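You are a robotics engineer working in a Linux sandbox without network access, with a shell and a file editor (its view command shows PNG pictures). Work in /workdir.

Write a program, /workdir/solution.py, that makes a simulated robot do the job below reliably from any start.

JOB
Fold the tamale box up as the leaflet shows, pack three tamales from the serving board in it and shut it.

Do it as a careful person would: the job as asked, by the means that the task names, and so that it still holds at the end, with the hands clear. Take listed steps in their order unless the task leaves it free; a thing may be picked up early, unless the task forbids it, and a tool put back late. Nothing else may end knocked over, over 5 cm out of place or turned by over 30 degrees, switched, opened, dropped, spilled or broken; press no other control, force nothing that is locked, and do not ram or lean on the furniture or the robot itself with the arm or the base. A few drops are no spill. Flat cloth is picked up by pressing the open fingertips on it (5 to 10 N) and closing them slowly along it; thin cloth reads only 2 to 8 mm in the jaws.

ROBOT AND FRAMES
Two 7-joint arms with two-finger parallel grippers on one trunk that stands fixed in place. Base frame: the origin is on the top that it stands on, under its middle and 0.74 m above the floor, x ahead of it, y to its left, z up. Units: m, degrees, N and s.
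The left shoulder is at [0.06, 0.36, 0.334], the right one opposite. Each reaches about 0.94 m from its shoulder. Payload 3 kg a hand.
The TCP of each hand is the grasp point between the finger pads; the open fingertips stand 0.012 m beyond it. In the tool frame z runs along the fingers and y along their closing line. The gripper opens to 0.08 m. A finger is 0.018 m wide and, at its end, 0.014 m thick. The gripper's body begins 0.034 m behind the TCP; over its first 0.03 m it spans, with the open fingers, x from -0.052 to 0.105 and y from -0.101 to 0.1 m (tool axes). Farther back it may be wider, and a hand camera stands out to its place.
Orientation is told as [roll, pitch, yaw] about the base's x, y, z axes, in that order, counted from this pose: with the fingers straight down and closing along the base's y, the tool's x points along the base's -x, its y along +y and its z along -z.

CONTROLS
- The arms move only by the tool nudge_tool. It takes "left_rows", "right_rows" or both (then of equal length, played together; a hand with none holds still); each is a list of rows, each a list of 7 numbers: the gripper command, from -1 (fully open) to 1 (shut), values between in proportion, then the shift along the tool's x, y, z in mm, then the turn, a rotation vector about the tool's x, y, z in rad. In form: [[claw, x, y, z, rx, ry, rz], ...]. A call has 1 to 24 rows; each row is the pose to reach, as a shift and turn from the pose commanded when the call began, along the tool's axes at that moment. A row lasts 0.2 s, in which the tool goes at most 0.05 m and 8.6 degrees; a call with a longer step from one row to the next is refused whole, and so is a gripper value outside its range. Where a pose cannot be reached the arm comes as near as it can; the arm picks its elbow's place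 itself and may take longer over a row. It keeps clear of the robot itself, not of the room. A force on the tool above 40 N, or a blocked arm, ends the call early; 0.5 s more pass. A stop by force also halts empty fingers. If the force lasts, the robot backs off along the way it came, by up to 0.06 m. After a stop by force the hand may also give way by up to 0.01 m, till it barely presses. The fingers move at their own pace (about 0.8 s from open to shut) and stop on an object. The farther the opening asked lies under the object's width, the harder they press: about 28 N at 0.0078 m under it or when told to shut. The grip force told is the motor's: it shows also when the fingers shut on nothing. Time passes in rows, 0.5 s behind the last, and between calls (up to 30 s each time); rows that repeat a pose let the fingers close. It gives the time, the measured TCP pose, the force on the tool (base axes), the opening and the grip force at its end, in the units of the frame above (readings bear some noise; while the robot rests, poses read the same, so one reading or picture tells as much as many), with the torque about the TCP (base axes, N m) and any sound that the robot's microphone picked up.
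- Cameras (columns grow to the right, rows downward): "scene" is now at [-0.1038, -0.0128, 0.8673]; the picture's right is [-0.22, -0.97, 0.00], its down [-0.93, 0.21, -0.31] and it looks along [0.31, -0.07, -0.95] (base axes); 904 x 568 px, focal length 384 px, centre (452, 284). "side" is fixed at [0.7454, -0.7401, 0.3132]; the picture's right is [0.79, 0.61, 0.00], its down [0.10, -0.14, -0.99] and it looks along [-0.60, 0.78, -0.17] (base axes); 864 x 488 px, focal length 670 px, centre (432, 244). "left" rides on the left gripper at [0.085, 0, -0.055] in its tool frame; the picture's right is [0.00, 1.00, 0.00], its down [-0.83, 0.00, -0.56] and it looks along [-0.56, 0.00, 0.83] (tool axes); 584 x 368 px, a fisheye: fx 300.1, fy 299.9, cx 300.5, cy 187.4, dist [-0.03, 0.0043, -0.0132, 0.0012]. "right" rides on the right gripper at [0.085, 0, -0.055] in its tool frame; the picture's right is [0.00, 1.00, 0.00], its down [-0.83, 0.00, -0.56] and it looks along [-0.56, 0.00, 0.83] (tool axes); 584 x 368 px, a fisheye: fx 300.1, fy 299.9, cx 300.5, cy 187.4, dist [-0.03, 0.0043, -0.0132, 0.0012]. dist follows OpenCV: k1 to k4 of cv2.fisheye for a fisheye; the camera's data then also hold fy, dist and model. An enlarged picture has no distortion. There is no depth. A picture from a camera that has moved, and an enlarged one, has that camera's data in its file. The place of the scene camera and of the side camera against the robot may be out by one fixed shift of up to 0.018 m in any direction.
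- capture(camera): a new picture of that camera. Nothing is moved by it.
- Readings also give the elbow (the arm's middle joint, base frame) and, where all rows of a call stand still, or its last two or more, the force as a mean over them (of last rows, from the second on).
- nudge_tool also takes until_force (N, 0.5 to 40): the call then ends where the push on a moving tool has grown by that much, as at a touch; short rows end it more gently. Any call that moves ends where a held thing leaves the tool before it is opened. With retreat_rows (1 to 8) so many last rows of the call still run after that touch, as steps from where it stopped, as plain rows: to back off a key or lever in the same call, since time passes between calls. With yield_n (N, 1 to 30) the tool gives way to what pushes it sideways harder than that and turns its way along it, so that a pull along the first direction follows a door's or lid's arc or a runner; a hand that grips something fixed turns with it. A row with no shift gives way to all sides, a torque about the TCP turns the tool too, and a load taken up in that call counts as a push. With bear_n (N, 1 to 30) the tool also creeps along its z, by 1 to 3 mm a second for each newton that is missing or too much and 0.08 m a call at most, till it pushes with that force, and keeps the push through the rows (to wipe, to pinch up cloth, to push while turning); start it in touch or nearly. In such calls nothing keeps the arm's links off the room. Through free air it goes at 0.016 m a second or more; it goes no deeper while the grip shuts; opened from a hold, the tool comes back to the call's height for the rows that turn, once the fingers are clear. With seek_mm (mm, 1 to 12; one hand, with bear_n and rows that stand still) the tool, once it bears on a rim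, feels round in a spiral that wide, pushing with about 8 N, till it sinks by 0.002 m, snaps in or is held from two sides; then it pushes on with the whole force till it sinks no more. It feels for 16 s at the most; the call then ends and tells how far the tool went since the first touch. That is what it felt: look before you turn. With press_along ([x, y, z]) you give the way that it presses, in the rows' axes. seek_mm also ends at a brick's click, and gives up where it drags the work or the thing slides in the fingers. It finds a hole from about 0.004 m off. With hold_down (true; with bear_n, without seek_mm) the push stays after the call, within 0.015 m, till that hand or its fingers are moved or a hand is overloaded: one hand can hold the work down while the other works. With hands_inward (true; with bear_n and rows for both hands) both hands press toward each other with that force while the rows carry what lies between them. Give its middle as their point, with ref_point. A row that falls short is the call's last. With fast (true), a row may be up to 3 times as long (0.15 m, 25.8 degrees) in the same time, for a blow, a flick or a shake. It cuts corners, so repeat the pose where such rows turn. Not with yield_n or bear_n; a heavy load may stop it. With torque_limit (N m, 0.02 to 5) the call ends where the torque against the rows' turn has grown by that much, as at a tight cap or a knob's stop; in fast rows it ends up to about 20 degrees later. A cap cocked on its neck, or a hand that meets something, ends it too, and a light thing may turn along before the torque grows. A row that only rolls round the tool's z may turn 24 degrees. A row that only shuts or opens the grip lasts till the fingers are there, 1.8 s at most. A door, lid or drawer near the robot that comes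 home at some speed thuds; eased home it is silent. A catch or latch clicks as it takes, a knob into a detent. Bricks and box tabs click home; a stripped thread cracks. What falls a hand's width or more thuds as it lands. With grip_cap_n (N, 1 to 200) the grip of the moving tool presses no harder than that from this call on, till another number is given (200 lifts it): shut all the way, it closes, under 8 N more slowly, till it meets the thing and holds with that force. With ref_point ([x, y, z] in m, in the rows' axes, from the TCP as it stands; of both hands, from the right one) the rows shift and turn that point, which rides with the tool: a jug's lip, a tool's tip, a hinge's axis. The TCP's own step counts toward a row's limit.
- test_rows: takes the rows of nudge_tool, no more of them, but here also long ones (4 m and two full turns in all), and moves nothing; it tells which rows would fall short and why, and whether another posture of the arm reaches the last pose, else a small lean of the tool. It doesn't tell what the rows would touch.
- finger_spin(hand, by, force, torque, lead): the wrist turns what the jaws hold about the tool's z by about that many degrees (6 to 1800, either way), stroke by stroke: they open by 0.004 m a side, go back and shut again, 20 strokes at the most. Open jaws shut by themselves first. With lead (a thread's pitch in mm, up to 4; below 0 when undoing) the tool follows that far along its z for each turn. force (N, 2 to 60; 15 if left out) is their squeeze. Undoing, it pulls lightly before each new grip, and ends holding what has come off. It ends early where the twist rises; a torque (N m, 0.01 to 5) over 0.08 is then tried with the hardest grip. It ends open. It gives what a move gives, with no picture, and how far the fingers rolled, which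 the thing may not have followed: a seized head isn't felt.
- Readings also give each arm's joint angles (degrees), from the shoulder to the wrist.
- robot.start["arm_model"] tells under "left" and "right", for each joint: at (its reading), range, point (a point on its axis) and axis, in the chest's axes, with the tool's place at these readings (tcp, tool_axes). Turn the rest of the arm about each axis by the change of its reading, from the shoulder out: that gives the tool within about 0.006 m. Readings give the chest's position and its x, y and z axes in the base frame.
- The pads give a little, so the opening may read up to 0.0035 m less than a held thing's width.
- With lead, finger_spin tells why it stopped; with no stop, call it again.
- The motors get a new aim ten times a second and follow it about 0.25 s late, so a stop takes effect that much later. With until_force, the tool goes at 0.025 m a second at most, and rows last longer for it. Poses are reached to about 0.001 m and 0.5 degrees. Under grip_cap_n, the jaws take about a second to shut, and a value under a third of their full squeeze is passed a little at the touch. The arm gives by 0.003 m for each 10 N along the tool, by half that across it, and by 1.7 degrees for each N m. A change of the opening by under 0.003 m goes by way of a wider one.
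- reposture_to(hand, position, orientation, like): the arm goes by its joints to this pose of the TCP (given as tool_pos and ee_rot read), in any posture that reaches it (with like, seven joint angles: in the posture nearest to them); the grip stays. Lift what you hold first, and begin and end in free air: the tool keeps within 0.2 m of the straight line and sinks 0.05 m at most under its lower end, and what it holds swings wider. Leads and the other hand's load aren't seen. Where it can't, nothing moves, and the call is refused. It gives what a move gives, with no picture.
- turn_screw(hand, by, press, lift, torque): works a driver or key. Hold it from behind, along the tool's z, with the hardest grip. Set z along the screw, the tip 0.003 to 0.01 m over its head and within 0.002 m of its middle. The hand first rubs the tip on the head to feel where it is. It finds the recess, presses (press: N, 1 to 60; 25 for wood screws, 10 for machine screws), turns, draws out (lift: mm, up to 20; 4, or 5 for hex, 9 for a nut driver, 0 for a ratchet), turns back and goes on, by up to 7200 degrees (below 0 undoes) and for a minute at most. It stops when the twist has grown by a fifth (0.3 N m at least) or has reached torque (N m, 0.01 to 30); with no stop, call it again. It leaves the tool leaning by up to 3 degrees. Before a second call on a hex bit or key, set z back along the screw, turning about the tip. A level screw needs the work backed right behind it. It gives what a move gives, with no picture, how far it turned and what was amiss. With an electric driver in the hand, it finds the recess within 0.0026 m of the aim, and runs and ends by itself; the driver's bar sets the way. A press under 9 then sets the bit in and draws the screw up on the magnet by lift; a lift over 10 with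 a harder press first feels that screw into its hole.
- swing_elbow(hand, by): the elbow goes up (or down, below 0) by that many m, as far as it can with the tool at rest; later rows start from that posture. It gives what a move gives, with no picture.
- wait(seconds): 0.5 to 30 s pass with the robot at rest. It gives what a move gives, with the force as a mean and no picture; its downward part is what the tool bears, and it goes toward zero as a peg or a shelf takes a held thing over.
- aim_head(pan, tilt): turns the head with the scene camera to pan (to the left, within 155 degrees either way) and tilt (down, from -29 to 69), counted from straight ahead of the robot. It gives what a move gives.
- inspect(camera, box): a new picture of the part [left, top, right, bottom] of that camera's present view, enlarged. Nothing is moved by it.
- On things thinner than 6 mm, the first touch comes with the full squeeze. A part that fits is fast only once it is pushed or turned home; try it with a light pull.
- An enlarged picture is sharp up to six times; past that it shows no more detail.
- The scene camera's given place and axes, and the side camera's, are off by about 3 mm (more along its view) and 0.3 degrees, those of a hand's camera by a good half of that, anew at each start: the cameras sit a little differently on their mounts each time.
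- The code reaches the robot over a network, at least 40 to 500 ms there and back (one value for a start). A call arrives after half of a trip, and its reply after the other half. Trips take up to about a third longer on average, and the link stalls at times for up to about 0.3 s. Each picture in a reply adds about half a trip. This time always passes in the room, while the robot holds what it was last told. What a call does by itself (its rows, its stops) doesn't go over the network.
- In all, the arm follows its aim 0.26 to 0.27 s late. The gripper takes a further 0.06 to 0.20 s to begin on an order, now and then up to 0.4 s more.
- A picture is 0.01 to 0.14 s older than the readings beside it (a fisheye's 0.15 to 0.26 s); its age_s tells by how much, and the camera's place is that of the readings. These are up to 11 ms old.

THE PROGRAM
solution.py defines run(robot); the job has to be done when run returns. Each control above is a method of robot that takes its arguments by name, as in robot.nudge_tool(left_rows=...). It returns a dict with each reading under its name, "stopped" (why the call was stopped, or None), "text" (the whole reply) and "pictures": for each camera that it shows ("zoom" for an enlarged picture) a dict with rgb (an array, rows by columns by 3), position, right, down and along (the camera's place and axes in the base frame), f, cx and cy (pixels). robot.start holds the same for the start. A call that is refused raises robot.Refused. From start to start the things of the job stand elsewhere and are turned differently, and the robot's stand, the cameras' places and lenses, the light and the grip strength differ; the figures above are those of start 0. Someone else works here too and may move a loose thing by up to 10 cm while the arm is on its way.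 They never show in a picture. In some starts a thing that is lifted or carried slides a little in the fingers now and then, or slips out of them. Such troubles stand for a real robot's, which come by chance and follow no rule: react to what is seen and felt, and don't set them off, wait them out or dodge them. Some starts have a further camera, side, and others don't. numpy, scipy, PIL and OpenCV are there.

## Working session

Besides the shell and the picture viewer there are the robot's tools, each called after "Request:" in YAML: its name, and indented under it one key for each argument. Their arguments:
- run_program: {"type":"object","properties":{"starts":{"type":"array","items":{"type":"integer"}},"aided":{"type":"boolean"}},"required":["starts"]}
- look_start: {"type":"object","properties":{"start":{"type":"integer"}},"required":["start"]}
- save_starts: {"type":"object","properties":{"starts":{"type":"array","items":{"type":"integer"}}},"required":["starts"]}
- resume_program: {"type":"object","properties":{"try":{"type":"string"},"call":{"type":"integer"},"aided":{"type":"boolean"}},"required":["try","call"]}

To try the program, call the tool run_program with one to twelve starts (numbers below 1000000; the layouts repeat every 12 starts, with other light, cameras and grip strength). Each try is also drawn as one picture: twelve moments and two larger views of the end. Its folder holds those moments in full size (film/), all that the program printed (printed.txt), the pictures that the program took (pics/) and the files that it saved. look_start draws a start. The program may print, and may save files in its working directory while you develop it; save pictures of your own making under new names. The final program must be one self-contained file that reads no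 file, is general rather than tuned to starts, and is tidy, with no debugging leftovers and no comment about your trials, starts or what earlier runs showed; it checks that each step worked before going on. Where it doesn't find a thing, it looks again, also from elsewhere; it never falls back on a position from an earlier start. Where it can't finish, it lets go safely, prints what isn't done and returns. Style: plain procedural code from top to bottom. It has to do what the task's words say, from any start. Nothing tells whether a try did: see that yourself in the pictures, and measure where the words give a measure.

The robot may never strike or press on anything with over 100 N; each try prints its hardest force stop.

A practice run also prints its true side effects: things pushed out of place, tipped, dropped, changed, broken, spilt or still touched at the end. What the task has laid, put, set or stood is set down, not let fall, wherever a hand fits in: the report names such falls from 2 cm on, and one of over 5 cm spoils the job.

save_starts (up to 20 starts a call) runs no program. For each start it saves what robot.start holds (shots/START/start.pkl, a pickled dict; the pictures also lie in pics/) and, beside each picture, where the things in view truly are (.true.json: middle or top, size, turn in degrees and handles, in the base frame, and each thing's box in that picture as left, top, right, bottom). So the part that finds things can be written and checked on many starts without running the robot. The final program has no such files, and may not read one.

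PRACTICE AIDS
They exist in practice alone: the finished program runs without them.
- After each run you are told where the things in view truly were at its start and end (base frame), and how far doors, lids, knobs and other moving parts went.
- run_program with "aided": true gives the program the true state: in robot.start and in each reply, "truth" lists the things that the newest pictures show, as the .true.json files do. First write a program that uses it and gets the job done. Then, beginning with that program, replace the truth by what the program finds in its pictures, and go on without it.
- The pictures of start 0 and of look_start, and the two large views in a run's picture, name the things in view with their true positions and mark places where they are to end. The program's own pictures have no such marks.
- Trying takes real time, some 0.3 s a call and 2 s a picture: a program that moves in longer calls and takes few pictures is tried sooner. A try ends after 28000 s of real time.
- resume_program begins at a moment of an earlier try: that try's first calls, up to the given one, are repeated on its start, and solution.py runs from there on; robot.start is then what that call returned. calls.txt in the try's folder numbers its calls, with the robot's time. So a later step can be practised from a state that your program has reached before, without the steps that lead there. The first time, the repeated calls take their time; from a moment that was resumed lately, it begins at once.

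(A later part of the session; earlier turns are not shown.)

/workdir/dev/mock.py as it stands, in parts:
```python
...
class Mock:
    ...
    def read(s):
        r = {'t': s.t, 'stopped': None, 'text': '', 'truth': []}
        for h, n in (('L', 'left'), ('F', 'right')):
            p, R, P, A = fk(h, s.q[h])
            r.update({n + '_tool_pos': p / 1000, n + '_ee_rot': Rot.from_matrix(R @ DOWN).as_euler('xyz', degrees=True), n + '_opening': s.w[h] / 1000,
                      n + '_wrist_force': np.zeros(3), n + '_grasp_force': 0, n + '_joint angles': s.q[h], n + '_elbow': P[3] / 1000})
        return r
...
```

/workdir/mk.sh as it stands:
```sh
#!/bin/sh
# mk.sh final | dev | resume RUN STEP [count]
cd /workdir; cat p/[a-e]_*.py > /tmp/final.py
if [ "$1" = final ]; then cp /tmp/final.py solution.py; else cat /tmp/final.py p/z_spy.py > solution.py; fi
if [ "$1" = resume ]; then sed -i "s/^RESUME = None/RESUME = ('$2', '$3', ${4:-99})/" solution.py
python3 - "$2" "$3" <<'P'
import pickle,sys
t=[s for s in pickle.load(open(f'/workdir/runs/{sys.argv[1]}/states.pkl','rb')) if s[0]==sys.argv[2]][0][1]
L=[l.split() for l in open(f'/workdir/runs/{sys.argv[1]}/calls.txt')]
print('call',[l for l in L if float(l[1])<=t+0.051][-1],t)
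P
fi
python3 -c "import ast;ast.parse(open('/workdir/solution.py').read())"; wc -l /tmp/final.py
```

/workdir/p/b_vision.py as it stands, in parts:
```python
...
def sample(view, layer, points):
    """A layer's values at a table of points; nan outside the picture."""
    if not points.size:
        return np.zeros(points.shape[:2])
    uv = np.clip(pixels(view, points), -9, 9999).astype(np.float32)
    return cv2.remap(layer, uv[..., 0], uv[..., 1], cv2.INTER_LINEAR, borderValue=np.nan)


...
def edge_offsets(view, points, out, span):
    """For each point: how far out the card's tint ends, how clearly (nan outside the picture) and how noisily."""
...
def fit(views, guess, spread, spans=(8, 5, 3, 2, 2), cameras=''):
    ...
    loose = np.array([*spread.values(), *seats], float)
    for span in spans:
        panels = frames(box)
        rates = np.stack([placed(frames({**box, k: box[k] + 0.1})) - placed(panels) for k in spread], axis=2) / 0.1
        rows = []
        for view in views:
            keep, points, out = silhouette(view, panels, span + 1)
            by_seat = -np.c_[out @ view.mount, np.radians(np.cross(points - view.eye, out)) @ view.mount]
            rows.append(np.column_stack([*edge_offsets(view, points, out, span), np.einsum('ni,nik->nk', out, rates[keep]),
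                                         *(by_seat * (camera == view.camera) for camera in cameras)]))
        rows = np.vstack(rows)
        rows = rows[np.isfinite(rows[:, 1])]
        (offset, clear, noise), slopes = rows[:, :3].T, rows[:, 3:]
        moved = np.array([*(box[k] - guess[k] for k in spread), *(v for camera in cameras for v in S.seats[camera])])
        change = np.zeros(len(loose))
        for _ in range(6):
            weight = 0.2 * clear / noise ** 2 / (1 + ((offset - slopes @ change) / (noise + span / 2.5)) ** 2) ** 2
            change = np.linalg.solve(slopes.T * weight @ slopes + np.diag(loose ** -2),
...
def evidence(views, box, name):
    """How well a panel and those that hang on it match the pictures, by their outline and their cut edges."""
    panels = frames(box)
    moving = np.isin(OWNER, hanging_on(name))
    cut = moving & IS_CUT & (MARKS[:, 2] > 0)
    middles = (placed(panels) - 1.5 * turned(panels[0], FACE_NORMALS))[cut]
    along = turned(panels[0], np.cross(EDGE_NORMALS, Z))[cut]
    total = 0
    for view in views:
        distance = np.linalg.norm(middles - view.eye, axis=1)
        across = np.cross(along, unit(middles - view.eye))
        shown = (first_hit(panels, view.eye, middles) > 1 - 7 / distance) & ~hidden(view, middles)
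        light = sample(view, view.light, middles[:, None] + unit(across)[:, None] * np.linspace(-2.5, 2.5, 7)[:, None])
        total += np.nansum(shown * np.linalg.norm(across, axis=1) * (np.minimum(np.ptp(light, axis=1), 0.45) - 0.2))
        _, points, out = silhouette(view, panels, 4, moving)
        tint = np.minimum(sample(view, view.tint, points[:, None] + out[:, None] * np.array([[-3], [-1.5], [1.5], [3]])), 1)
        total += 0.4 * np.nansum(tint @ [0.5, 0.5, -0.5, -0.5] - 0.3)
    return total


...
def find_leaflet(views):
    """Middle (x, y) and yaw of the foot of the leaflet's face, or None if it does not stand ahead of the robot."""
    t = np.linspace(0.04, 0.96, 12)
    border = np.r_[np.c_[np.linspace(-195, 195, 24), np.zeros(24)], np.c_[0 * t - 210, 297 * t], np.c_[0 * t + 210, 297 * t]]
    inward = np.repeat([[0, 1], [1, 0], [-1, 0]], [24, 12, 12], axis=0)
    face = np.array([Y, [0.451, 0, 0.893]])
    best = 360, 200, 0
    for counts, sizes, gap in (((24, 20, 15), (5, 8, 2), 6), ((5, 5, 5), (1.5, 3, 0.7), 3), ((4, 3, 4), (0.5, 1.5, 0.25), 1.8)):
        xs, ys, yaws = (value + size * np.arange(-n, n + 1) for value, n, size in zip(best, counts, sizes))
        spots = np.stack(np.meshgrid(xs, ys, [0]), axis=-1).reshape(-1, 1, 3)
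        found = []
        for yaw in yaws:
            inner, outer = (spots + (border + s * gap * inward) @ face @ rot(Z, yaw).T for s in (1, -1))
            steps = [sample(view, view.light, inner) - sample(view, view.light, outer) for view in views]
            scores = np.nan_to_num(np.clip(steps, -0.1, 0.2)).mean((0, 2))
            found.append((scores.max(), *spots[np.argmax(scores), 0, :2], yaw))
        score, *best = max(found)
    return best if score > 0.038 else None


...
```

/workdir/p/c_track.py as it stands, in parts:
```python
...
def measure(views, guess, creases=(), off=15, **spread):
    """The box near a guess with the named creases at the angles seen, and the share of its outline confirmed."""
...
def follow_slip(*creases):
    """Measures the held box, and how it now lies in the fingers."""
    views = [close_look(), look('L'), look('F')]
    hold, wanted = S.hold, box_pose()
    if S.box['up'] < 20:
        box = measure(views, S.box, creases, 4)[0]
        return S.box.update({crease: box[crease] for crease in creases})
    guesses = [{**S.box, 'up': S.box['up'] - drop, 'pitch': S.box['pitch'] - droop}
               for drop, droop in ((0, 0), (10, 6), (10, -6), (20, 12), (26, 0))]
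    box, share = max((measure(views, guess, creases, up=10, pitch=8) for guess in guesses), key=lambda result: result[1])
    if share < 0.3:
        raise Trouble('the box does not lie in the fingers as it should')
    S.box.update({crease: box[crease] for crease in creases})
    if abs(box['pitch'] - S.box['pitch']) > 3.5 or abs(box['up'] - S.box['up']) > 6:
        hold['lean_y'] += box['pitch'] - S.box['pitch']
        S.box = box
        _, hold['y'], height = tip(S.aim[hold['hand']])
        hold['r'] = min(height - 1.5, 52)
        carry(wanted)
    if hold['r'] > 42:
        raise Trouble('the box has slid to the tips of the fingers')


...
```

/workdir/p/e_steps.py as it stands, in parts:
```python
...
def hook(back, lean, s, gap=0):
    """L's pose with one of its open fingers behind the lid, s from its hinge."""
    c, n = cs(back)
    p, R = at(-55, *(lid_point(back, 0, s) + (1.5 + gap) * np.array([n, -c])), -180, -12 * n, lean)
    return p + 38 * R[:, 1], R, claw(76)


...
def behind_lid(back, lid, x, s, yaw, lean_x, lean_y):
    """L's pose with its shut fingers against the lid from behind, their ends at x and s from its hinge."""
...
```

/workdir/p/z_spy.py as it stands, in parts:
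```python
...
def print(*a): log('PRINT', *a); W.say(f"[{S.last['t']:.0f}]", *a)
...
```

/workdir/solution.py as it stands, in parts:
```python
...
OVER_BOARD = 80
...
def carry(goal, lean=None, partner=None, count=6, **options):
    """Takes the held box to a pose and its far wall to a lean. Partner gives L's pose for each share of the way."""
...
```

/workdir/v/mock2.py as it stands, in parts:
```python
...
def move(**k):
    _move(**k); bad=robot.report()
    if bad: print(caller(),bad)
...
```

```bash
cd /workdir && sed -n 800,1180p solution.py
```

```text
        leaflet = find_leaflet(views[:4])
        if not leaflet:
            break
        x, y, yaw = leaflet
        first = first or x
        foot = min(x - (end - y) * np.tan(np.radians(yaw)) for end in (60, 260))
        distance = min(41 - (x - first), 372 - foot)
        if distance < 12:
            break
        push_leaflet(x, y, yaw, distance)
    else:
        raise Unfinished('the views of the table do not agree')
    move(L=[pose(330, 20, 300, -20), pose(280, 0, 130, -20)])
    go('L', pose(280, 20, 130, -20, 10), 25)
    aside('L')
    move(F=[pose(250, -60, 200, 20), pose(170, 70, 100, 20)])
    go('F', pose(170, 70, 100, 20), 20)
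    locate()


# ---------------------------------------------------------------- ways of handling the card

def slide_blank(x, y, yaw):
    """Drags the flat blank to a place under F's open fingertips."""
    for _ in range(7):
        if is_near(x, y, yaw, 9, 11):
            return
        shift = 1.1 * np.array([x - S.box['x'], y - S.box['y'], 0])
        shift *= min(1, 70 / np.linalg.norm(shift))
        turn = np.clip(2.5 * (yaw - S.box['yaw']), -25, 25)
        B, origin = box_frame(S.box)
        wish = (B.T @ ([170, 80, 0] - shift / 2 - origin))[:2]
        spots = np.clip(wish, [-100, -65], [100, 65]), np.clip(wish, [-50, -125], [50, 200])
        spot = B @ [*min(spots, key=lambda p: np.linalg.norm(p - wish)), 0] + origin

        def hand(t, z):
            return (*pose(*(spot + t * shift + z * Z), 20 + (t - 0.5) * turn), OPEN)

        move(F=[shifted(S.aim['F'], z=5), hand(0, 75)], step=25, settle=1)
        if has_moved('F'):
            continue
        move(F=[hand(0, 13)], step=25, settle=2)
        move(F=[hand(0, 0)], step=2.5, settle=3)
        move(F=[hand(t, 0) for t in shares(4)], step=4.5, turn=3, settle=2)
        place((*(origin + shift / 1.1)[:2], S.box['yaw'] + turn / 4))
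        lift('F', 75)
        locate()
    raise Trouble('the blank does not slide to its place')


def rest_on(hand, x, y, *angles):
    """Sets a hand's fingertips on the card, to hold it down."""
    confirm_place(hand)
    move_one(hand, [against([x, y, 12], [Z], *angles)], step=25, settle=2)
    move_one(hand, [against([x, y, 2], [Z], *angles)], step=2.5, settle=1)


def bear(hand, newtons):
    """Presses down with a hand."""
    for _ in range(3):
        miss = newtons - force(hand)[2]
        if abs(miss) < 3:
            return
        move_one(hand, [shifted(S.aim[hand], z=-np.clip(miss / 3, -3, 7.5))], step=2.5, settle=3)


def skim_table(hand, beside):
    """Feels for the table beside the card. It returns the height at which the fingertips just clear it."""
    move_one(hand, [beside(12)], step=18, settle=1)
    move_one(hand, [beside(3)], step=3, settle=2)
    offset = (tip(measured(hand)) - tip(beside(3)))[2]
    move_one(hand, [beside(-0.6 - offset)], step=0.6, settle=2, may_stop=True)
    return 0.7 - min(offset, 1) / 2


def raise_panel(hand, name, y, width, first, last, push, upright, over=None, slack=0):
    """Raises a side wall or wing while the other hand holds the card down.

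    The fingertips push on its edge and lift it by friction, then get under it and push it up to the angle
    upright, and from there down to the angle over. The hand's angles go from first to last on the way.
    """
    hinge = np.array([PANELS[name][1][0], y, 0])
    out = X * np.sign(hinge[0])

    def edge(distance, z):
        angles = first + np.subtract(last, first) * np.clip(1 - distance / (width - 6), 0, 1)
        return against(hinge + distance * out + z * Z, [out, Z], *angles)

    def on_face(angle, r=width - 15):
        c, n = cs(angle)
        return against(hinge + out * (r * c + 1.5 * n) + Z * (1.5 + r * n - 1.5 * c), [n * out - c * Z], *last)

    low = skim_table(hand, lambda z: edge(width + 5, z))
    bear('F' if hand == 'L' else 'L', 23)
    if S.box[name] < 20:
        aim = width - push / 3
        move_one(hand, [edge(width + 5, low)] * 2 + [edge(aim, low)], step=1, settle=3)
        for _ in range(3):
            miss = push - out @ force(hand)
            if miss < 1.5:
                break
            aim -= min(miss / 2.2, 4)
            move_one(hand, [edge(aim, low)], step=1.2, settle=2)
        slid = np.clip(out @ (tip(measured(hand)) - tip(edge(width, 0))) + 0.5, -7, 7)
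        place(box_pose() + [*(rot(Z, S.box['yaw']) @ out * slid)[:2], 0, 0, 0])
        aim -= slid
        move_one(hand, [edge(aim - width * (1 - cs(a)[0]) - a / 18, low + (width - 4) * cs(a)[1])
                        for a in range(3, 58, 3)], settle=1)
        move_one(hand, [edge(0.9 * width, 0.85 * width), edge(width + 3, 0.55 * width)], step=6)
    move_one(hand, [edge(width + 3, 6)], step=6, settle=1)
    path = [edge(0.88 * width, 7), edge(0.72 * width, 0.385 * width), edge(0.5 * width, 0.52 * width)]
    move_one(hand, path + [edge(0.55 * width / np.tan(np.radians(a)), 0.55 * width) for a in (75, upright)],
             step=4, settle=2)
    if over:
        move_one(hand, [on_face(128 + (over - 128) * t, width - 15 + slack * t) for t in np.linspace(0, 1, 5)],
                 step=2.5, settle=2)
        if slack:
            move_one(hand, [shifted(S.aim[hand], z=-4)], step=1.5, settle=2)
        path = [on_face(a) for a in (140, 120, 100, 80, 65)] + [edge(0.5 * width, width + 25)]
    else:
        path = [edge(0.2 * width, 0.62 * width), edge(0.75 * width, width), edge(0.8 * width, width + 25)]
    move_one(hand, path, step=8, settle=1)


def on_wall(hold, out=0, **changes):
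    """The pose of a hold on the far wall: y along it, r up it, and leaning inward with it by lean."""
    h = SimpleNamespace(**{**hold, **changes})
    c, n = cs(h.lean)
    return at(86.5 + out - h.r * n, h.y, 1.5 + h.r * c, -90 if h.hand == 'L' else 90, -h.lean, h.lean_y)


def pinch(hand, y, r, lean, lean_y, elbow, out=0, width=50, enter=None, hover=(0, 0)):
    """Takes the far wall between the fingers, coming down on it at enter and moving along it to y."""
    enter = enter or y
    hold = dict(hand=hand, thing='box', y=y, r=r, lean=lean, lean_y=lean_y, enter=enter)

    def closing(gap):
        """The jaws stand a slanting wall up as they close, and the hand rises with it."""
        slant = min(max(90 + lean - S.box['far'], 0), np.degrees(np.arcsin(np.clip((gap - 3) / (52 - r), 0, 1))))
        return (*shifted(on_wall(hold, out * gap / width), z=r * (cs(lean - slant)[0] - cs(lean)[0])), claw(gap))

    grip(hand, claw(width))
    go(hand, shifted(on_wall(hold, out, y=enter, r=80, lean_y=lean_y - 8), *hover), elbow)
    confirm_place(hand)
    move_one(hand, [on_wall(hold, out, y=enter, r=70, lean_y=lean_y - 4),
                    on_wall(hold, out, y=enter, r=r + 8, lean_y=lean_y - 4), closing(width)], step=14, settle=1)
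    move_one(hand, [closing(gap) for gap in np.linspace(width, 24, 4)[1:]], settle=2)
    move_one(hand, [closing(gap) for gap in range(20, -1, -4)], settle=4)
    for _ in range(3):
        if opening(hand) > 4.5 and force(hand)[2] > 4:
            hold['r'] += 3
            move_one(hand, [on_wall(hold)], settle=3)
    if not 1.2 < opening(hand) < 7.5:
        raise Trouble('the far wall is not between the fingers')
    S.hold = hold
    S.box['far'] = 90 + lean


def carry(goal, lean=None, partner=None, count=6, **options):
    """Takes the held box to a pose and its far wall to a lean. Partner gives L's pose for each share of the way."""
    hold, start = S.hold, box_pose()
    goal, leans = np.array([*goal, 0, 0][:5]), (hold['lean'], hold['lean'] if lean is None else lean)
    paths = {'L': [], 'F': []}
    for t in shares(count):
        place(start + t * (goal - start))
        hold['lean'] = leans[0] + t * (leans[1] - leans[0])
        paths[hold['hand']].append(on_wall(hold))
        if partner:
            paths['L'].append(partner(t))
    S.box['far'] = 90 + hold['lean']
    move(**paths, step=10, turn=3 if partner else 4, settle=2, **options)


def above(x, y, yaw):
    """A pose over a place that F can reach, so high that the box clears the board even if it slides in the fingers."""
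    return max(x, 210), y, yaw, OVER_BOARD


def hoist():
    carry(above(*box_pose()[:3]))
    follow_slip()


def set_down(x, y, yaw):
    """Carries the held box level and clear of the board to a place, and lowers it."""
    carry((*box_pose()[:3], OVER_BOARD))
    carry(above(x, y, yaw))
    carry((x, y, yaw))


def release():
    """Lets the far wall go and takes the hand aside."""
    hold, S.hold = S.hold, None
    move_one(hold['hand'], [(*on_wall(hold, 10 * t), claw(60 * t)) for t in shares(4)], settle=2)
    way_out = dict(y=hold['enter'], lean_y=hold['lean_y'] - (hold['y'] - hold['enter']) / 20)
    move_one(hold['hand'], [on_wall(hold, 10, r=r, **way_out) for r in (40, 85)], step=15)
    aside(hold['hand'])


def bring_tray(x, y, yaw):
    """Takes the tray to a place by its far wall, unless it is there. It is lifted where the board is in the way."""
    if is_near(x, y, yaw, 10, 4):
        return
    if S.box['y'] > 30:
        pinch('L', 0, 30, 0, 0, 20)
    else:
        pinch('F', -45, 24, 0, -4, 45)
    if S.box['y'] > -55:
        carry((x, y, yaw))
    else:
        hoist()
        set_down(x, y, yaw)
    release()
    locate()


def fold_ear(hand, name, start, angles, elbow, final):
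    """Sweeps an ear round its crease with the outside of one open finger."""
    side, end = (1 if 'far' in name else -1), (1 if 'back' in name else -1)

    def post(x, y, z):
        p, R = at(side * x, end * y, z, *angles)
        return p - side * np.sign(R[:, 1] @ box_frame(S.box)[0] @ X) * 27 * R[:, 1], R

    def arc(a):
        radius = min(42, 57 - a / 8)
        return post(86.5 - radius * cs(a)[1], 71 + radius * cs(a)[0], 18 + min(a, 90) / 5)

    grip(hand, claw(40))
    go(hand, post(start, 108, 90), elbow)
    if end > 0:
        follow_slip()
    move_one(hand, [post(start, 108, 90), post(start, 108, 14)], step=15)
    move_one(hand, [arc(a) for a in range(0, 61, 15)], step=6)
    move_one(hand, [arc(a) for a in np.linspace(75, final, 7)], step=7, settle=2)
    back = [arc(a) for a in np.linspace(final, 0.55 * final - 25, 5)[1:]]
    move_one(hand, back + [shifted(arc(0.55 * final - 35), z=65)], step=14)


def withdraw(hand):
    """Opens a hand that is at the work a little, draws it back along its fingers and lifts it."""
    p, R = S.aim[hand] = measured(hand)
    if np.linalg.norm(placed(frames(S.box)) - p, axis=1).min() < 70 or p[2] < 70:
        grip(hand, min(S.grip[hand], claw(opening(hand) + 12)), may_stop=True)
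        move_one(hand, [(p - 60 * R[:, 2], R)], step=8, may_stop=True)
    p, R = S.aim[hand]
    if p[2] < 130:
        move_one(hand, [(np.r_[p[:2], 130], R)], step=15, may_stop=True)


def clear_hands():
    """Takes both hands from the work to their places aside."""
    away = [hand for hand in 'LF' if np.linalg.norm(S.aim[hand][0] - pose(*ASIDE[hand])[0]) > 5]
    for hand in away:
        with suppress(Trouble):
            withdraw(hand)
    for hand in away:
        if hand == 'F' and S.aim[hand][0][1] > 40:
            go('F', pose(220, 10, 130, 50, 5), 35)
        aside(hand)


def lay_tamale(height):
    """Lowers the held tamale till it rests on something, and lets it go."""
    p, R = S.aim['L']
    for _ in range(3):
        move(L=[(np.r_[p[:2], height + 12], R)], step=5, settle=2, until_force=8)
        if not S.last['stopped'] or force('L')[2] > 2:
            break
    S.hold = None
    grip('L', claw(41), 3)


def let_go():
    """Sets down what is held and takes the hands away, as far as that can be done."""
    for _ in range(3):
        try:
            if S.hold and S.hold['thing'] == 'tamale':
                lay_tamale(8)
            if S.hold:
                other = 'F' if S.hold['hand'] == 'L' else 'L'
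                withdraw(other)
                aside(other)
                if S.box['up']:
                    set_down(*WINGS_PLACE)
                elif S.box['y'] > 80:
                    carry((205, 130, 8))
                release()
            return clear_hands()
        except Trouble as trouble:
            print(f'While letting go: {trouble}.')
        finally:
            if not S.hold:
                place(box_pose()[:3])


# ---------------------------------------------------------------- the steps of the job

def raise_far_wall():
    slide_blank(165, 115, 7)
    grip('F', OPEN)
    go('F', at(-55, -5, 60, 15), 25)
    rest_on('F', -55, -5, 15)
    grip('L', SHUT)
    go('L', at(165, 5, 100, 0, 15), 37)
    raise_panel('L', 'far', 5, 52, (0, 0, 0), (0, 28, 0), 14, 85)
    aside('L')
    lift('F', 90)
    aside('F')


def crease_far_wall():
    """Bends the far wall past upright, and draws the blank out so that there is room at its near wall."""
    pinch('L', -45, 24, 0, 0, 20, out=14, width=72)
    carry(box_pose(), 26, count=7)
    carry((227, 135, 11))
    release()
    place((213, 134, 10))


def raise_near_wall():
    if not is_near(213, 134, 10, 14, 7):
        crease_far_wall()
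        S.box['far'] = 64
        locate('far')
    grip('F', SHUT)
    go('F', at(-143, -15, 80, 0, 15), 30)
    move(F=[at(-153, -15, 30, 0, 15)])
    grip('L', claw(36))
    go('L', at(70, -10, 90, -30, 10), 35)
    rest_on('L', 58, -10, -30)
    raise_panel('F', 'near', -15, 52, (0, 15, 0), (0, -4, 0), 14, 118, 155)
    go('F', pose(130, 0, 110, 30, 15), 20)
    aside('F')
    lift('L', 25)
    move(L=[at(65, -35, 95, -45, 12)])
    aside('L')


def outer_finger(x, y, z, width=0, lean_x=0, lean_y=0):
    """F's pose with the outside corner of its finger on the box's side at a point."""
    p, R = at(x, y, z, 0, lean_x, lean_y)
    return p - (width / 2 + 14) * R[:, 1], R, claw(width)


def inner_finger(y, z, width):
    """F's pose with the pad of its finger on the side away from the box at a point."""
    p, R = at(-15, y, z)
    return p + width / 2 * R[:, 1], R, claw(width)


def hold_for_front():
    """L holds the blank down by the far wall, with F ready ahead of the front wall."""
    if not S.hold:
        pinch('L', 48, 22, 10, 0, 4, out=6, width=72, enter=-40)
    if not is_near(*FRONT_PLACE, 1, 1):
        carry(FRONT_PLACE, 0)
        bear('L', 15)
        S.hold['r'] = tip(S.aim['L'])[2] - 1.5
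        grip('F', SHUT)
        go('F', outer_finger(-15, -196, 60), 10)


def fold_front_ears():
    pinch('L', 48, 22, 10, 0, 4, out=6, width=72, enter=-40)
    if S.box['far_front_ear'] < 50:
        carry((200, 88, -3), 0)
        fold_ear('F', 'far_front_ear', 114, (93, -13, -12), 20, 112)
    if S.box['near_front_ear'] < 50:
        carry((228, 150, 16), 8)
        fold_ear('F', 'near_front_ear', 132, (93, -8, -12), 8, 112)
        go('F', at(-20, -150, 100, 45, -5, -5), 10)
    hold_for_front()


def crease_front():
    """Pushes on the front's free edge till it curls up, then pushes its outer half upright."""
    hold_for_front()
    low = skim_table('F', lambda z: outer_finger(-15, -196, z))
    y = -181.3
    move(F=[outer_finger(-15, -196, low)] * 2 + [outer_finger(-15, y, low)], step=1, settle=3)
```

```bash
cd /workdir && sed -n 1180,1560p solution.py
```

```text
    move(F=[outer_finger(-15, -196, low)] * 2 + [outer_finger(-15, y, low)], step=1, settle=3)
    for _ in range(3):
        miss = 5 + force('F')[1]
        if miss < 1:
            break
        y += min(miss / 2, 3)
        move(F=[outer_finger(-15, y, low)], step=1, settle=2)
    path = []
    for a in range(1, 15):
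        c, n = cs(a * np.array([1, 1.85, 2.6]))
        path.append(outer_finger(-15, y + 109 - c @ [51.5, 7, 50.5] + a / 8, low + n @ [51.5, 7, 49]))
    move(F=path, settle=1)
    move(F=[outer_finger(-15, -150, 52), outer_finger(-15, -130, 55)], step=4, settle=1)
    move(F=[outer_finger(-15, -160, 56), outer_finger(-15, -196, 60)], step=10, settle=1)


def raise_front():
    """Pinches the front's raised half and swings the whole front up with it."""
    hold_for_front()
    move(F=[inner_finger(-190, 55, 72), inner_finger(-184, 14, 66)], step=10, settle=1)
    move(F=[inner_finger(-127 - 57 * c, 57 * n - 18, 68.4 * c) for c, n in map(cs, range(35, 91, 5))], step=6, settle=4)
    if not 1.2 < opening('F') < 5:
        raise Trouble('the front is not between the fingers')
    move(F=[(*at(-15, -75.5 - 51.5 * c, 39 + 51.5 * n), SHUT) for c, n in map(cs, range(5, 91, 5))], step=6, settle=2)
    move(F=[inner_finger(-85, 90, 25), inner_finger(-105, 90, 45), inner_finger(-130, 95, 70),
            inner_finger(-150, 120, 70), outer_finger(-15, -160, 115), outer_finger(-15, -160, 50)], step=12, settle=1)


def roll_front():
    """Rolls the front over the ears, squeezes the double wall flat and presses its tabs into their slots."""
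    hold_for_front()
    if S.box['front'] < 80:
        lead_in = [(-15, -100, 52, 0, 0, -6), (-30, -74, 62, 12, -3, -12), (-45, -54, 68, 28, -7, -15)]
    else:
        lead_in = [(-30, -100, 85, 28, -7, -15), (-45, -40, 85, 32, -7, -15)]
    for point in lead_in + [(-45, -36, 66, 32, -7, -15), (-45, -24, 58, 42, -7, -15), (-45, -22, 44, 43, -7, -12),
                            (-45, -26, 32, 38, -7, -8), (-45, -32, 22, 31, -7, -4), (-45, -42, 21.5, 21, -7, 0)]:
        move(F=[outer_finger(*point)], step=4, settle=2)

    def inside(y, z, width, closing=None):
        return (*outer_finger(-45, y, z, width, -7)[:2], claw(closing or width))

    for rise in (0, 1, 2, 3, 3, 4, 4, 4):
        move(F=[inside(-42, 22, 21), inside(-48, 24 + rise, 15), inside(-53, 24.5 + rise, 9)],
             step=2, settle=1, may_stop=True)
        grip('F', SHUT, 3, may_stop=True)
        flat = opening('F') < 11.5
        if flat:
            grip('F', claw(6), 3, may_stop=True)
            for _ in range(3):
                if tip(measured('F'))[2] > 14:
                    move(F=[inside(-53, 3, 9, 6)], step=1.5, settle=2, until_force=30)
        move(F=[inside(-53, 20, 9, 20), inside(-38, 22, 28)], step=4, may_stop=True)
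        if flat and S.clicks >= 2:
            break
    else:
        raise Trouble('the tabs do not click home')
    S.box.update(near=90, far_front_ear=90, near_front_ear=90, front=90, rim=86, inner=94)
    lift('F', 70)
    aside('F')
    carry((190, -20, 5))
    release()


def fold_back_ears():
    """F holds the tray up, so that L has room to fold the back ears in."""
    bring_tray(190, -20, 5)
    pinch('F', -45, 24, 0, -4, 45)
    hoist()
    if S.box['far_back_ear'] < 81:
        carry((283, -145, 33, OVER_BOARD))
        fold_ear('L', 'far_back_ear', 114, (-90, -12, 12), 30, 160)
        S.box['far_back_ear'] = 90
    if S.box['near_back_ear'] < 81:
        carry((295, -118, 28, OVER_BOARD))
        fold_ear('L', 'near_back_ear', 132, (-90, -12, 12), 31, 160)
    aside('L')
    set_down(*WINGS_PLACE)
    release()


def ready_for_wing():
    bring_tray(*WINGS_PLACE)
    move(L=[(*S.aim['L'], SHUT)], F=[(*S.aim['F'], SHUT)])
    go('F', at(0, 40, 130, 80, 5, -5), 35)


def fold_near_wing():
    ready_for_wing()
    go('L', at(60, 208, 80, -50, 16, -15), 33)
    rest_on('L', 60, 208, -50, 16, -15)
    go('F', against([-131, 206, 60], [-X, Z], 90, 0, -2), 38)
    raise_panel('F', 'near_wing', 206, 44, (90, 0, -2), (90, -28, 1), 7, 118, 172, 12)
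    lift('L', 70)
    aside('L')
    go('F', at(0, 40, 130, 80, 5, -5), 35)
    aside('F')


def fold_far_wing():
    ready_for_wing()
    go('F', at(-50, 200, 80, 52, -2, -16), 39)
    rest_on('F', -50, 200, 52, -2, -16)
    go('L', against([131, 202, 80], [X, Z], 0, 3, -5), 14)
    raise_panel('L', 'far_wing', 202, 44, (0, 3, -5), (0, 28, -5), 14, 118, 172, 4)
    lift('F', 70)
    aside('L')
    go('F', at(60, 0, 130, 80, 5, 5), 40)
    aside('F')


def lid_point(back, lid, s):
    """(y, z) of the point s along the lid from its hinge, at these angles of the back wall and the lid."""
    return np.array([74, 1.5]) + 54 * np.array(cs(back)) + s * np.array(cs(back + lid))


def on_flap(back, flap, r, width):
    """L's pose round the flap, with the fingertips r from its crease."""
    y, z = lid_point(back, 0, 137) + r * np.array(cs(back + flap))
    return (*at(-45, y, z, -180, 0, 90 - back - flap), claw(width))


def hook(back, lean, s, gap=0):
    """L's pose with one of its open fingers behind the lid, s from its hinge."""
    c, n = cs(back)
    p, R = at(-55, *(lid_point(back, 0, s) + (1.5 + gap) * np.array([n, -c])), -180, -12 * n, lean)
    return p + 38 * R[:, 1], R, claw(76)


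def present_lid(waiting):
    """F holds the tray up with the lid's end toward L, which comes to the pose that waiting gives."""
    bring_tray(*WINGS_PLACE)
    pinch('F', -45, 24, 0, -9, 45, hover=(25, 25))
    hoist()
    for goal in ((290, -140, 20, OVER_BOARD), (340, -300, 20, OVER_BOARD), LID_PRESENTED):
        carry(goal)
    grip('L', waiting()[2])
    go('L', waiting(), 53)
    follow_slip()


def fold_flap():
    start = max(S.box['flap'], 0)
    present_lid(lambda: on_flap(-2, start, 80, 60))
    move(L=[on_flap(-2, start, 20, 60)], step=10, settle=1)
    move(L=[on_flap(-2, start, 20, width) for width in (45, 30, 15, 5)], settle=3)
    carry((340, -295, 20, 100, 20), partner=lambda t: on_flap(0, start + (60 - start) * t, 20, 5), count=8)
    carry((340, -285, 20, 85, -5), partner=lambda t: on_flap(0, 60 + 60 * t, 20, 5), count=8)
    move(L=[on_flap(0, 120 - 60 * t, 20, 5) for t in shares(6)], step=10, turn=4)
    move(L=[on_flap(0, 60, 20, 40), on_flap(0, 60, 65, 60)], step=15)
    carry(LID_PRESENTED, partner=lambda t: hook(0, 30 + 55 * t, 175, 83 * t - 55), count=8)


def raise_back():
    start = max(S.box['back'], 0)
    if not S.hold:
        present_lid(lambda: hook(start, 85, 175, 28))
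    move(L=[hook(start, 85, 121, 26)], step=12, settle=1)
    carry((350, -270, 20, OVER_BOARD), partner=lambda t: hook(start - 4 + (97 - start) * t, 85 - 48 * t, 120 - 4 * t), count=14)
    S.box['back'] = 33
    move(L=[hook(93 - 58 * t, 37 + 11 * t, 116 + 4 * t) for t in shares(7)], step=14, turn=4)
    move(L=[hook(35, 48, 170, 10), pose(310, 40, 260, -150, 5, 10)], step=20)
    aside('L')
    set_down(*PACKING_PLACE)
    release()


def sort_tamales(view):
    """The places (-1, 0, 1 across the box) in which tamales lie well, and the others as (x, y, yaw), nearest first."""
    filled, loose = [], []
    B, origin = box_frame(S.box)
    for x, y, yaw in find_tamales(view, 200, -130, 190):
        across, along, _ = B.T @ ([x, y, 0] - origin)
        if abs(across) < 72 and abs(along) < 22 and abs(yaw - S.box['yaw']) < 14:
            filled.append(np.sign(across) if abs(across) > 22 else 0)
        else:
            loose.append((x, y, yaw))
    return filled, sorted(loose, key=lambda t: -t[0] - 3 * t[1])


def spread_tamales():
    """Pushes the two outer tamales apart with the fingers, to make room between them."""
    move(L=[(*at(0, 3, 130, -90), SHUT)], step=25, settle=1)
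    confirm_place('L')
    move(L=[at(0, 3, 40, -90)], step=25)
    move(L=[at(0, 3, 9, -90)], step=6, settle=1)
    move(L=[(*at(0, 3, 9, -90), claw(width)) for width in (8, 16, 24, 32, 37, 41)], settle=3)
    move(L=[(*at(0, 3, 9, -90), claw(36)), at(0, 3, 130, -90)], step=25)


def take_tamale(view, x, y, yaw, others):
    """Lifts a tamale seen in a view, and tells how far one end of it hangs down if it lay propped up."""
    def hand(height):
        return pose(x, y, height, yaw - 90, np.clip((90 - x) / 15, 0, 5), 6)

    room = min([99] + [np.hypot(other[0] - x, (other[1] - y) / 3) for other in others])
    wide = claw(np.clip(2 * room - 72, 42, 58))
    grip('L', wide)
    go('L', hand(130), np.interp(x, [20, 220], [55, 20]))
    (x, y, z, yaw, tilt), clear = fit_tamale([view, look('L')], x, y, yaw)
    if clear < 0.07:
        raise Trouble('a tamale is no longer where it was')
    level, sag = (18, 0) if z < 38 and abs(tilt) < 20 else (z - 6, 10 + 52 * abs(cs(tilt)[1]))
    move(L=[hand(level + 24 + sag)], step=25, settle=2)
    for low in (level, level - 9):
        move(L=[hand(low)], step=5, settle=1, until_force=8)
        if tip(measured('L'))[2] > low + 5:
            raise Trouble('a finger met something beside the tamale')
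        grip('L', claw(24), 4)
        if 28 < opening('L') < 42:
            S.hold = dict(hand='L', thing='tamale')
            move(L=[hand(82 + sag)], step=15)
            return sag
        grip('L', wide, 3)
    raise Trouble('the tamale is not between the fingers')


def put_tamale(slot, sag):
    for _ in range(3):
        move(L=[at(37 * slot, 3, 82 + sag, -90, 0, 7)], step=20, settle=1)
        if not has_moved('L'):
            break
    move(L=[at(37 * slot, 3, 34 + sag, -90, 0, 7)], step=12, settle=1)
    lay_tamale(9)
    move(L=[at(37 * slot, 3, 130, -90, 0, 7)], step=20)


def pack():
    bring_tray(*PACKING_PLACE)
    go('F', pose(470, -400, 280, 30), 15)
    for _ in range(5):
        view = close_look((200, -130, 0))
        filled, loose = sort_tamales(view)
        if len(filled) == 3:
            return
        if not loose:
            raise Trouble('no further tamale is to be seen')
        slot = next(slot for slot in (1, -1, 0) if slot not in filled)
        if slot == 0:
            spread_tamales()
        put_tamale(slot, take_tamale(view, *loose[0], loose[1:]))
        aside('L')
        locate()
    raise Trouble('the tamales do not lie side by side in the box')


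def behind_lid(back, lid, x, s, yaw, lean_x, lean_y):
    """L's pose with its shut fingers against the lid from behind, their ends at x and s from its hinge."""
    slope = max(back + lid, 90 - lean_y)
    c, n = cs(slope)
    normal = np.array([0, n, -c])
    point = np.array([x, *lid_point(back, lid, 137)]) - (137 - s) * np.array([0, c, n])
    return against(point + 1.5 * normal, [normal], yaw, lean_x, lean_y)


def astride(lid, s, width=None, lean=None):
    """L's pose over the lid's hinge: one fingertip on the lid, s from it, the other behind the back wall."""
    c, n = cs(91 + lid)
    clearance = 2.5 if lean is None else 2.5 + 14 * max(0, cs(89 - lid - lean)[1])
    touch = lid_point(91, lid, s) + clearance * np.array([n, -c])
    if lean is None:
        gap = np.array([74.8, 45]) - touch
        width, lean = np.hypot(*gap), np.degrees(np.arctan2(-gap[1], gap[0]))
    c, n = cs(lean)
    return (*at(15, *(touch + width / 2 * np.array([c, -n])), 0, 8, lean), claw(width))


def ahead(y, z, lean):
    """F's pose with the side of one open finger at a point ahead of the box."""
    p, R = against([45, y, z], [-Y], 92, 10, lean)
    return p - 46 * R[:, 1], R, claw(78)


def tucking(lid, flap, r):
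    c, n = cs(91 + lid + flap)
    y, z = lid_point(91, lid, 137) + r * np.array([c, n]) + 1.5 * np.array([n, -c])
    return ahead(y, z - 2.5, -16)


def shut():
    """L lowers the lid and holds the box from behind, while F bends the flap in behind the front wall."""
    bring_tray(*PACKING_PLACE)
    locate('back', 'lid')
    move(L=[(*S.aim['L'], SHUT)], F=[(*S.aim['F'], claw(78))])
    go('F', ahead(-86, 90, -8), 30)
    confirm_place('F')
    move(F=[ahead(-84, 20, -8), ahead(-76.5, 20, -8)], step=10, settle=1)
    back, lid = S.box['back'] - 3, S.box['lid']
    if lid < 20:
        start = behind_lid(back, 0, 39, 128, -95, 18, 16)
        go('L', shifted(start, y=22, z=60), 35)
        move(L=[shifted(start, y=22), start], step=10)
        move(L=[behind_lid(back + (91 - back) * t, 8 * t, 39, min(128, 150 - 30 * t), -95, 18 - 5 * t * t,
                           16 + 8 * min(1, 2 * t)) for t in shares(8)], step=10, settle=1)
        move(L=[behind_lid(91, 8 + 40 * t, 39 - 24 * t, 120 - 28 * t, -95 + 95 * max(0, 1.5 * t - 0.5), 13 - 5 * t, 24)
                for t in shares(12)], step=8, settle=1)
    else:
        go('L', shifted(behind_lid(back, lid, 15, 92, 0, 8, 24), y=25, z=25), 35)
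        move(L=[behind_lid(back + (91 - back) * t, lid + (48 - lid) * t, 15, 92, 0, 8, 24) for t in np.linspace(0, 1, 6)],
             step=6, settle=1)
    move(L=[astride(48, 90, width, 24) for width in range(6, 79, 6)], step=6, settle=2)
    if np.linalg.norm(force('L')) > 12:
        raise Trouble('the lid does not give way')
    move(F=[ahead(-104, 24, -10), ahead(-120, 60, -12), ahead(-118, 95, -16)], step=10)
    move(L=[astride(53, 82, 78, 26), astride(58, 72, 78, 29), astride(62, 63, 78, 33), astride(62, 62)],
         step=4, turn=2, settle=2)
    S.box.update(back=90, lid=62)
    if has_moved('F'):
        move(L=[astride(62, 62)], step=2, settle=1)
    move(F=[tucking(62, 45, 36)], step=10)
    for flap, r in ((75, 31), (90, 28), (106, 26)):
        move(F=[tucking(62, flap, r)], step=4, settle=2)
    for lid in (67, 72, 76):
        move(F=[tucking(lid, 106 - 0.3 * (lid - 62), 25)], L=[astride(lid, 62)], step=3, settle=2)
    move(F=[ahead(-100, 68, -16), ahead(-105, 120, -12)], step=10)
    move(L=[astride(lid, 62) for lid in (80, 84, 88, 91)], step=3, settle=3)
    move(L=[astride(88, 62, 76, 8)], step=3)
    lift('L', 70)
    aside('L')
    aside('F')


# what is to be done, the step that does it, and the angles that the creases must then have at least
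STEPS = [
    ('raise the far wall', raise_far_wall, dict(far=33)),
    ('crease the far wall', crease_far_wall, dict(far=54)),
    ('raise the near wall', raise_near_wall, dict(near=68, near_front_ear=-25, near_back_ear=-25)),
    ('fold the front ears in', fold_front_ears, dict(far_front_ear=50, near_front_ear=50)),
    ('crease the front', crease_front, dict(rim=24)),
    ('raise the front', raise_front, dict(front=25)),
    ('roll the front over', roll_front, dict(front=80)),
    ('fold the back ears in', fold_back_ears, dict(far_back_ear=81, near_back_ear=81)),
    ('fold the near wing', fold_near_wing, dict(near_wing=85)),
    ('fold the far wing', fold_far_wing, dict(far_wing=85)),
    ('fold the flap', fold_flap, dict(flap=48)),
    ('raise the back wall', raise_back, dict(back=22)),
    ('pack three tamales', pack, {}),
    ('shut the box', shut, dict(back=78, lid=82)),
]


def achieve(what, step, least):
    """Does a step, and again if need be, till the pictures show that it has worked."""
    for _ in range(6):
        try:
            step()
            S.box.update({crease: angle + 10 for crease, angle in least.items()})
            locate(*least)
            if all(S.box[crease] >= angle for crease, angle in least.items()):
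                return
            print(f'Trying to {what}: the card is not bent far enough.')
        except Trouble as trouble:
            print(f'Trying to {what}: {trouble}.')
        let_go()
        locate(*{'far': 0, **least})
    raise Unfinished('six attempts failed')


def run(robot):
    S.robot, S.last, S.hold, S.clicks = robot, robot.start, None, 0
    S.seats = {camera: np.zeros(6) for camera in 'SLF'}
    S.box = dict.fromkeys((*POSE, *PANELS), 0.0)
    set_mirror(1)
    to_do = list(STEPS)
    try:
        survey()
        while to_do:
            achieve(*to_do[0])
            del to_do[0]
        print('The box is folded, packed with three tamales and shut.')
    except (Trouble, Unfinished, robot.Refused) as reason:
        let_go()
        print(f'Stopped: {reason}. Not done:', ', '.join(what for what, _, _ in to_do) + '.')
```

```bash
cd /workdir && awk 'length>120{print FILENAME":"FNR": "length}' p/[a-e]_*.py; tail -n 4 p/b_vision.py | cat -A | tail -n 4; head -n 3 p/c_track.py | cat -A; python3 -m pyflakes /tmp/final.py 2>&1 | head; python3 - <<'P'
import ast,re
src=open('/tmp/final.py').read()
t=ast.parse(src)
for n in t.body:
    names=[]
    if isinstance(n,(ast.FunctionDef,ast.ClassDef)): names=[n.name]
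    elif isinstance(n,ast.Assign):
        for x in ast.walk(n.targets[0]):
            if isinstance(x,ast.Name): names.append(x.id)
    for k in names:
        if len(re.findall(r'\b'+k+r'\b',src))<2: print('unused',k)
P
```

```text
p/b_vision.py:234: 123
p/b_vision.py:295: 124
p/b_vision.py:309: 125
p/b_vision.py:313: 128
p/c_track.py:39: 121
p/e_steps.py:244: 128
p/e_steps.py:384: 122
        middle, spread = poses[best].mean(0), np.cov(poses[best].T)$
    return middle, scores[:, best].mean(1).min()$
$
$
$
# ---------------------------------------------------------------- keeping track of the box$
$
python3.13: No module named pyflakes
unused run
```

```bash
cd /workdir && python3 - <<'P'
def sub(f,a,b):
    s=open(f).read(); assert s.count(a)==1,(f,a); open(f,'w').write(s.replace(a,b))
f='p/b_vision.py'
sub(f,"""            rows.append(np.column_stack([*edge_offsets(view, points, out, span), np.einsum('ni,nik->nk', out, rates[keep]),
""","""            by_value = np.einsum('ni,nik->nk', out, rates[keep])
            rows.append(np.column_stack([*edge_offsets(view, points, out, span), by_value,
""")
sub(f,"""        tint = np.minimum(sample(view, view.tint, points[:, None] + out[:, None] * np.array([[-3], [-1.5], [1.5], [3]])), 1)
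        total += 0.4 * np.nansum(tint @ [0.5, 0.5, -0.5, -0.5] - 0.3)
""","""        tint = sample(view, view.tint, points[:, None] + out[:, None] * np.array([[-3], [-1.5], [1.5], [3]]))
        total += 0.4 * np.nansum(np.minimum(tint, 1) @ [0.5, 0.5, -0.5, -0.5] - 0.3)
""")
sub(f,"""    border = np.r_[np.c_[np.linspace(-195, 195, 24), np.zeros(24)], np.c_[0 * t - 210, 297 * t], np.c_[0 * t + 210, 297 * t]]
""","""    border = np.array([(u, 0) for u in np.linspace(-195, 195, 24)] + [(u, 297 * v) for u in (-210, 210) for v in t])
""")
sub(f,"""    for counts, sizes, gap in (((24, 20, 15), (5, 8, 2), 6), ((5, 5, 5), (1.5, 3, 0.7), 3), ((4, 3, 4), (0.5, 1.5, 0.25), 1.8)):
""","""    for counts, sizes, gap in (((24, 20, 15), (5, 8, 2), 6), ((5, 5, 5), (1.5, 3, 0.7), 3),
                               ((4, 3, 4), (0.5, 1.5, 0.25), 1.8)):
""")
s=open(f).read().rstrip('\n')+'\n\n'; open(f,'w').write(s)
sub('p/c_track.py',"""    box, share = max((measure(views, guess, creases, up=10, pitch=8) for guess in guesses), key=lambda result: result[1])
""","""    found = [measure(views, guess, creases, up=10, pitch=8) for guess in guesses]
    box, share = max(found, key=lambda result: result[1])
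""")
f='p/e_steps.py'
sub(f,"""    carry((350, -270, 20, OVER_BOARD), partner=lambda t: hook(start - 4 + (97 - start) * t, 85 - 48 * t, 120 - 4 * t), count=14)
""","""    carry((350, -270, 20, OVER_BOARD), count=14,
          partner=lambda t: hook(start - 4 + (97 - start) * t, 85 - 48 * t, 120 - 4 * t))
""")
sub(f,"""        move(L=[behind_lid(back + (91 - back) * t, lid + (48 - lid) * t, 15, 92, 0, 8, 24) for t in np.linspace(0, 1, 6)],
             step=6, settle=1)
""","""        move(L=[behind_lid(back + (91 - back) * t, lid + (48 - lid) * t, 15, 92, 0, 8, 24)
                for t in np.linspace(0, 1, 6)], step=6, settle=1)
""")
P
./mk.sh final; awk 'length>120{print FILENAME":"FNR": "length}' solution.py; python3 - <<'P'
import re
s=open('/workdir/solution.py').read()
print([s[:m.start()].count('\n') for m in re.finditer(r'\n\n\n\n',s)])
P
export OMP_NUM_THREADS=1; python3 v/mock2.py | tail -n 8; cp solution.py sol_final_a.py
```

```text
1555 /tmp/final.py
[]
== shut the box 847
   wander [52.  6.  7.]
shut:1473 go Llim=3(j4)
shut:1474 Llim=3(j4)
shut:1475 Llim=4(j4)
shut:1486 Fself=50(strip/l2)
   wander [-69. -16. -95.]
The box is folded, packed with three tamales and shut.
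```

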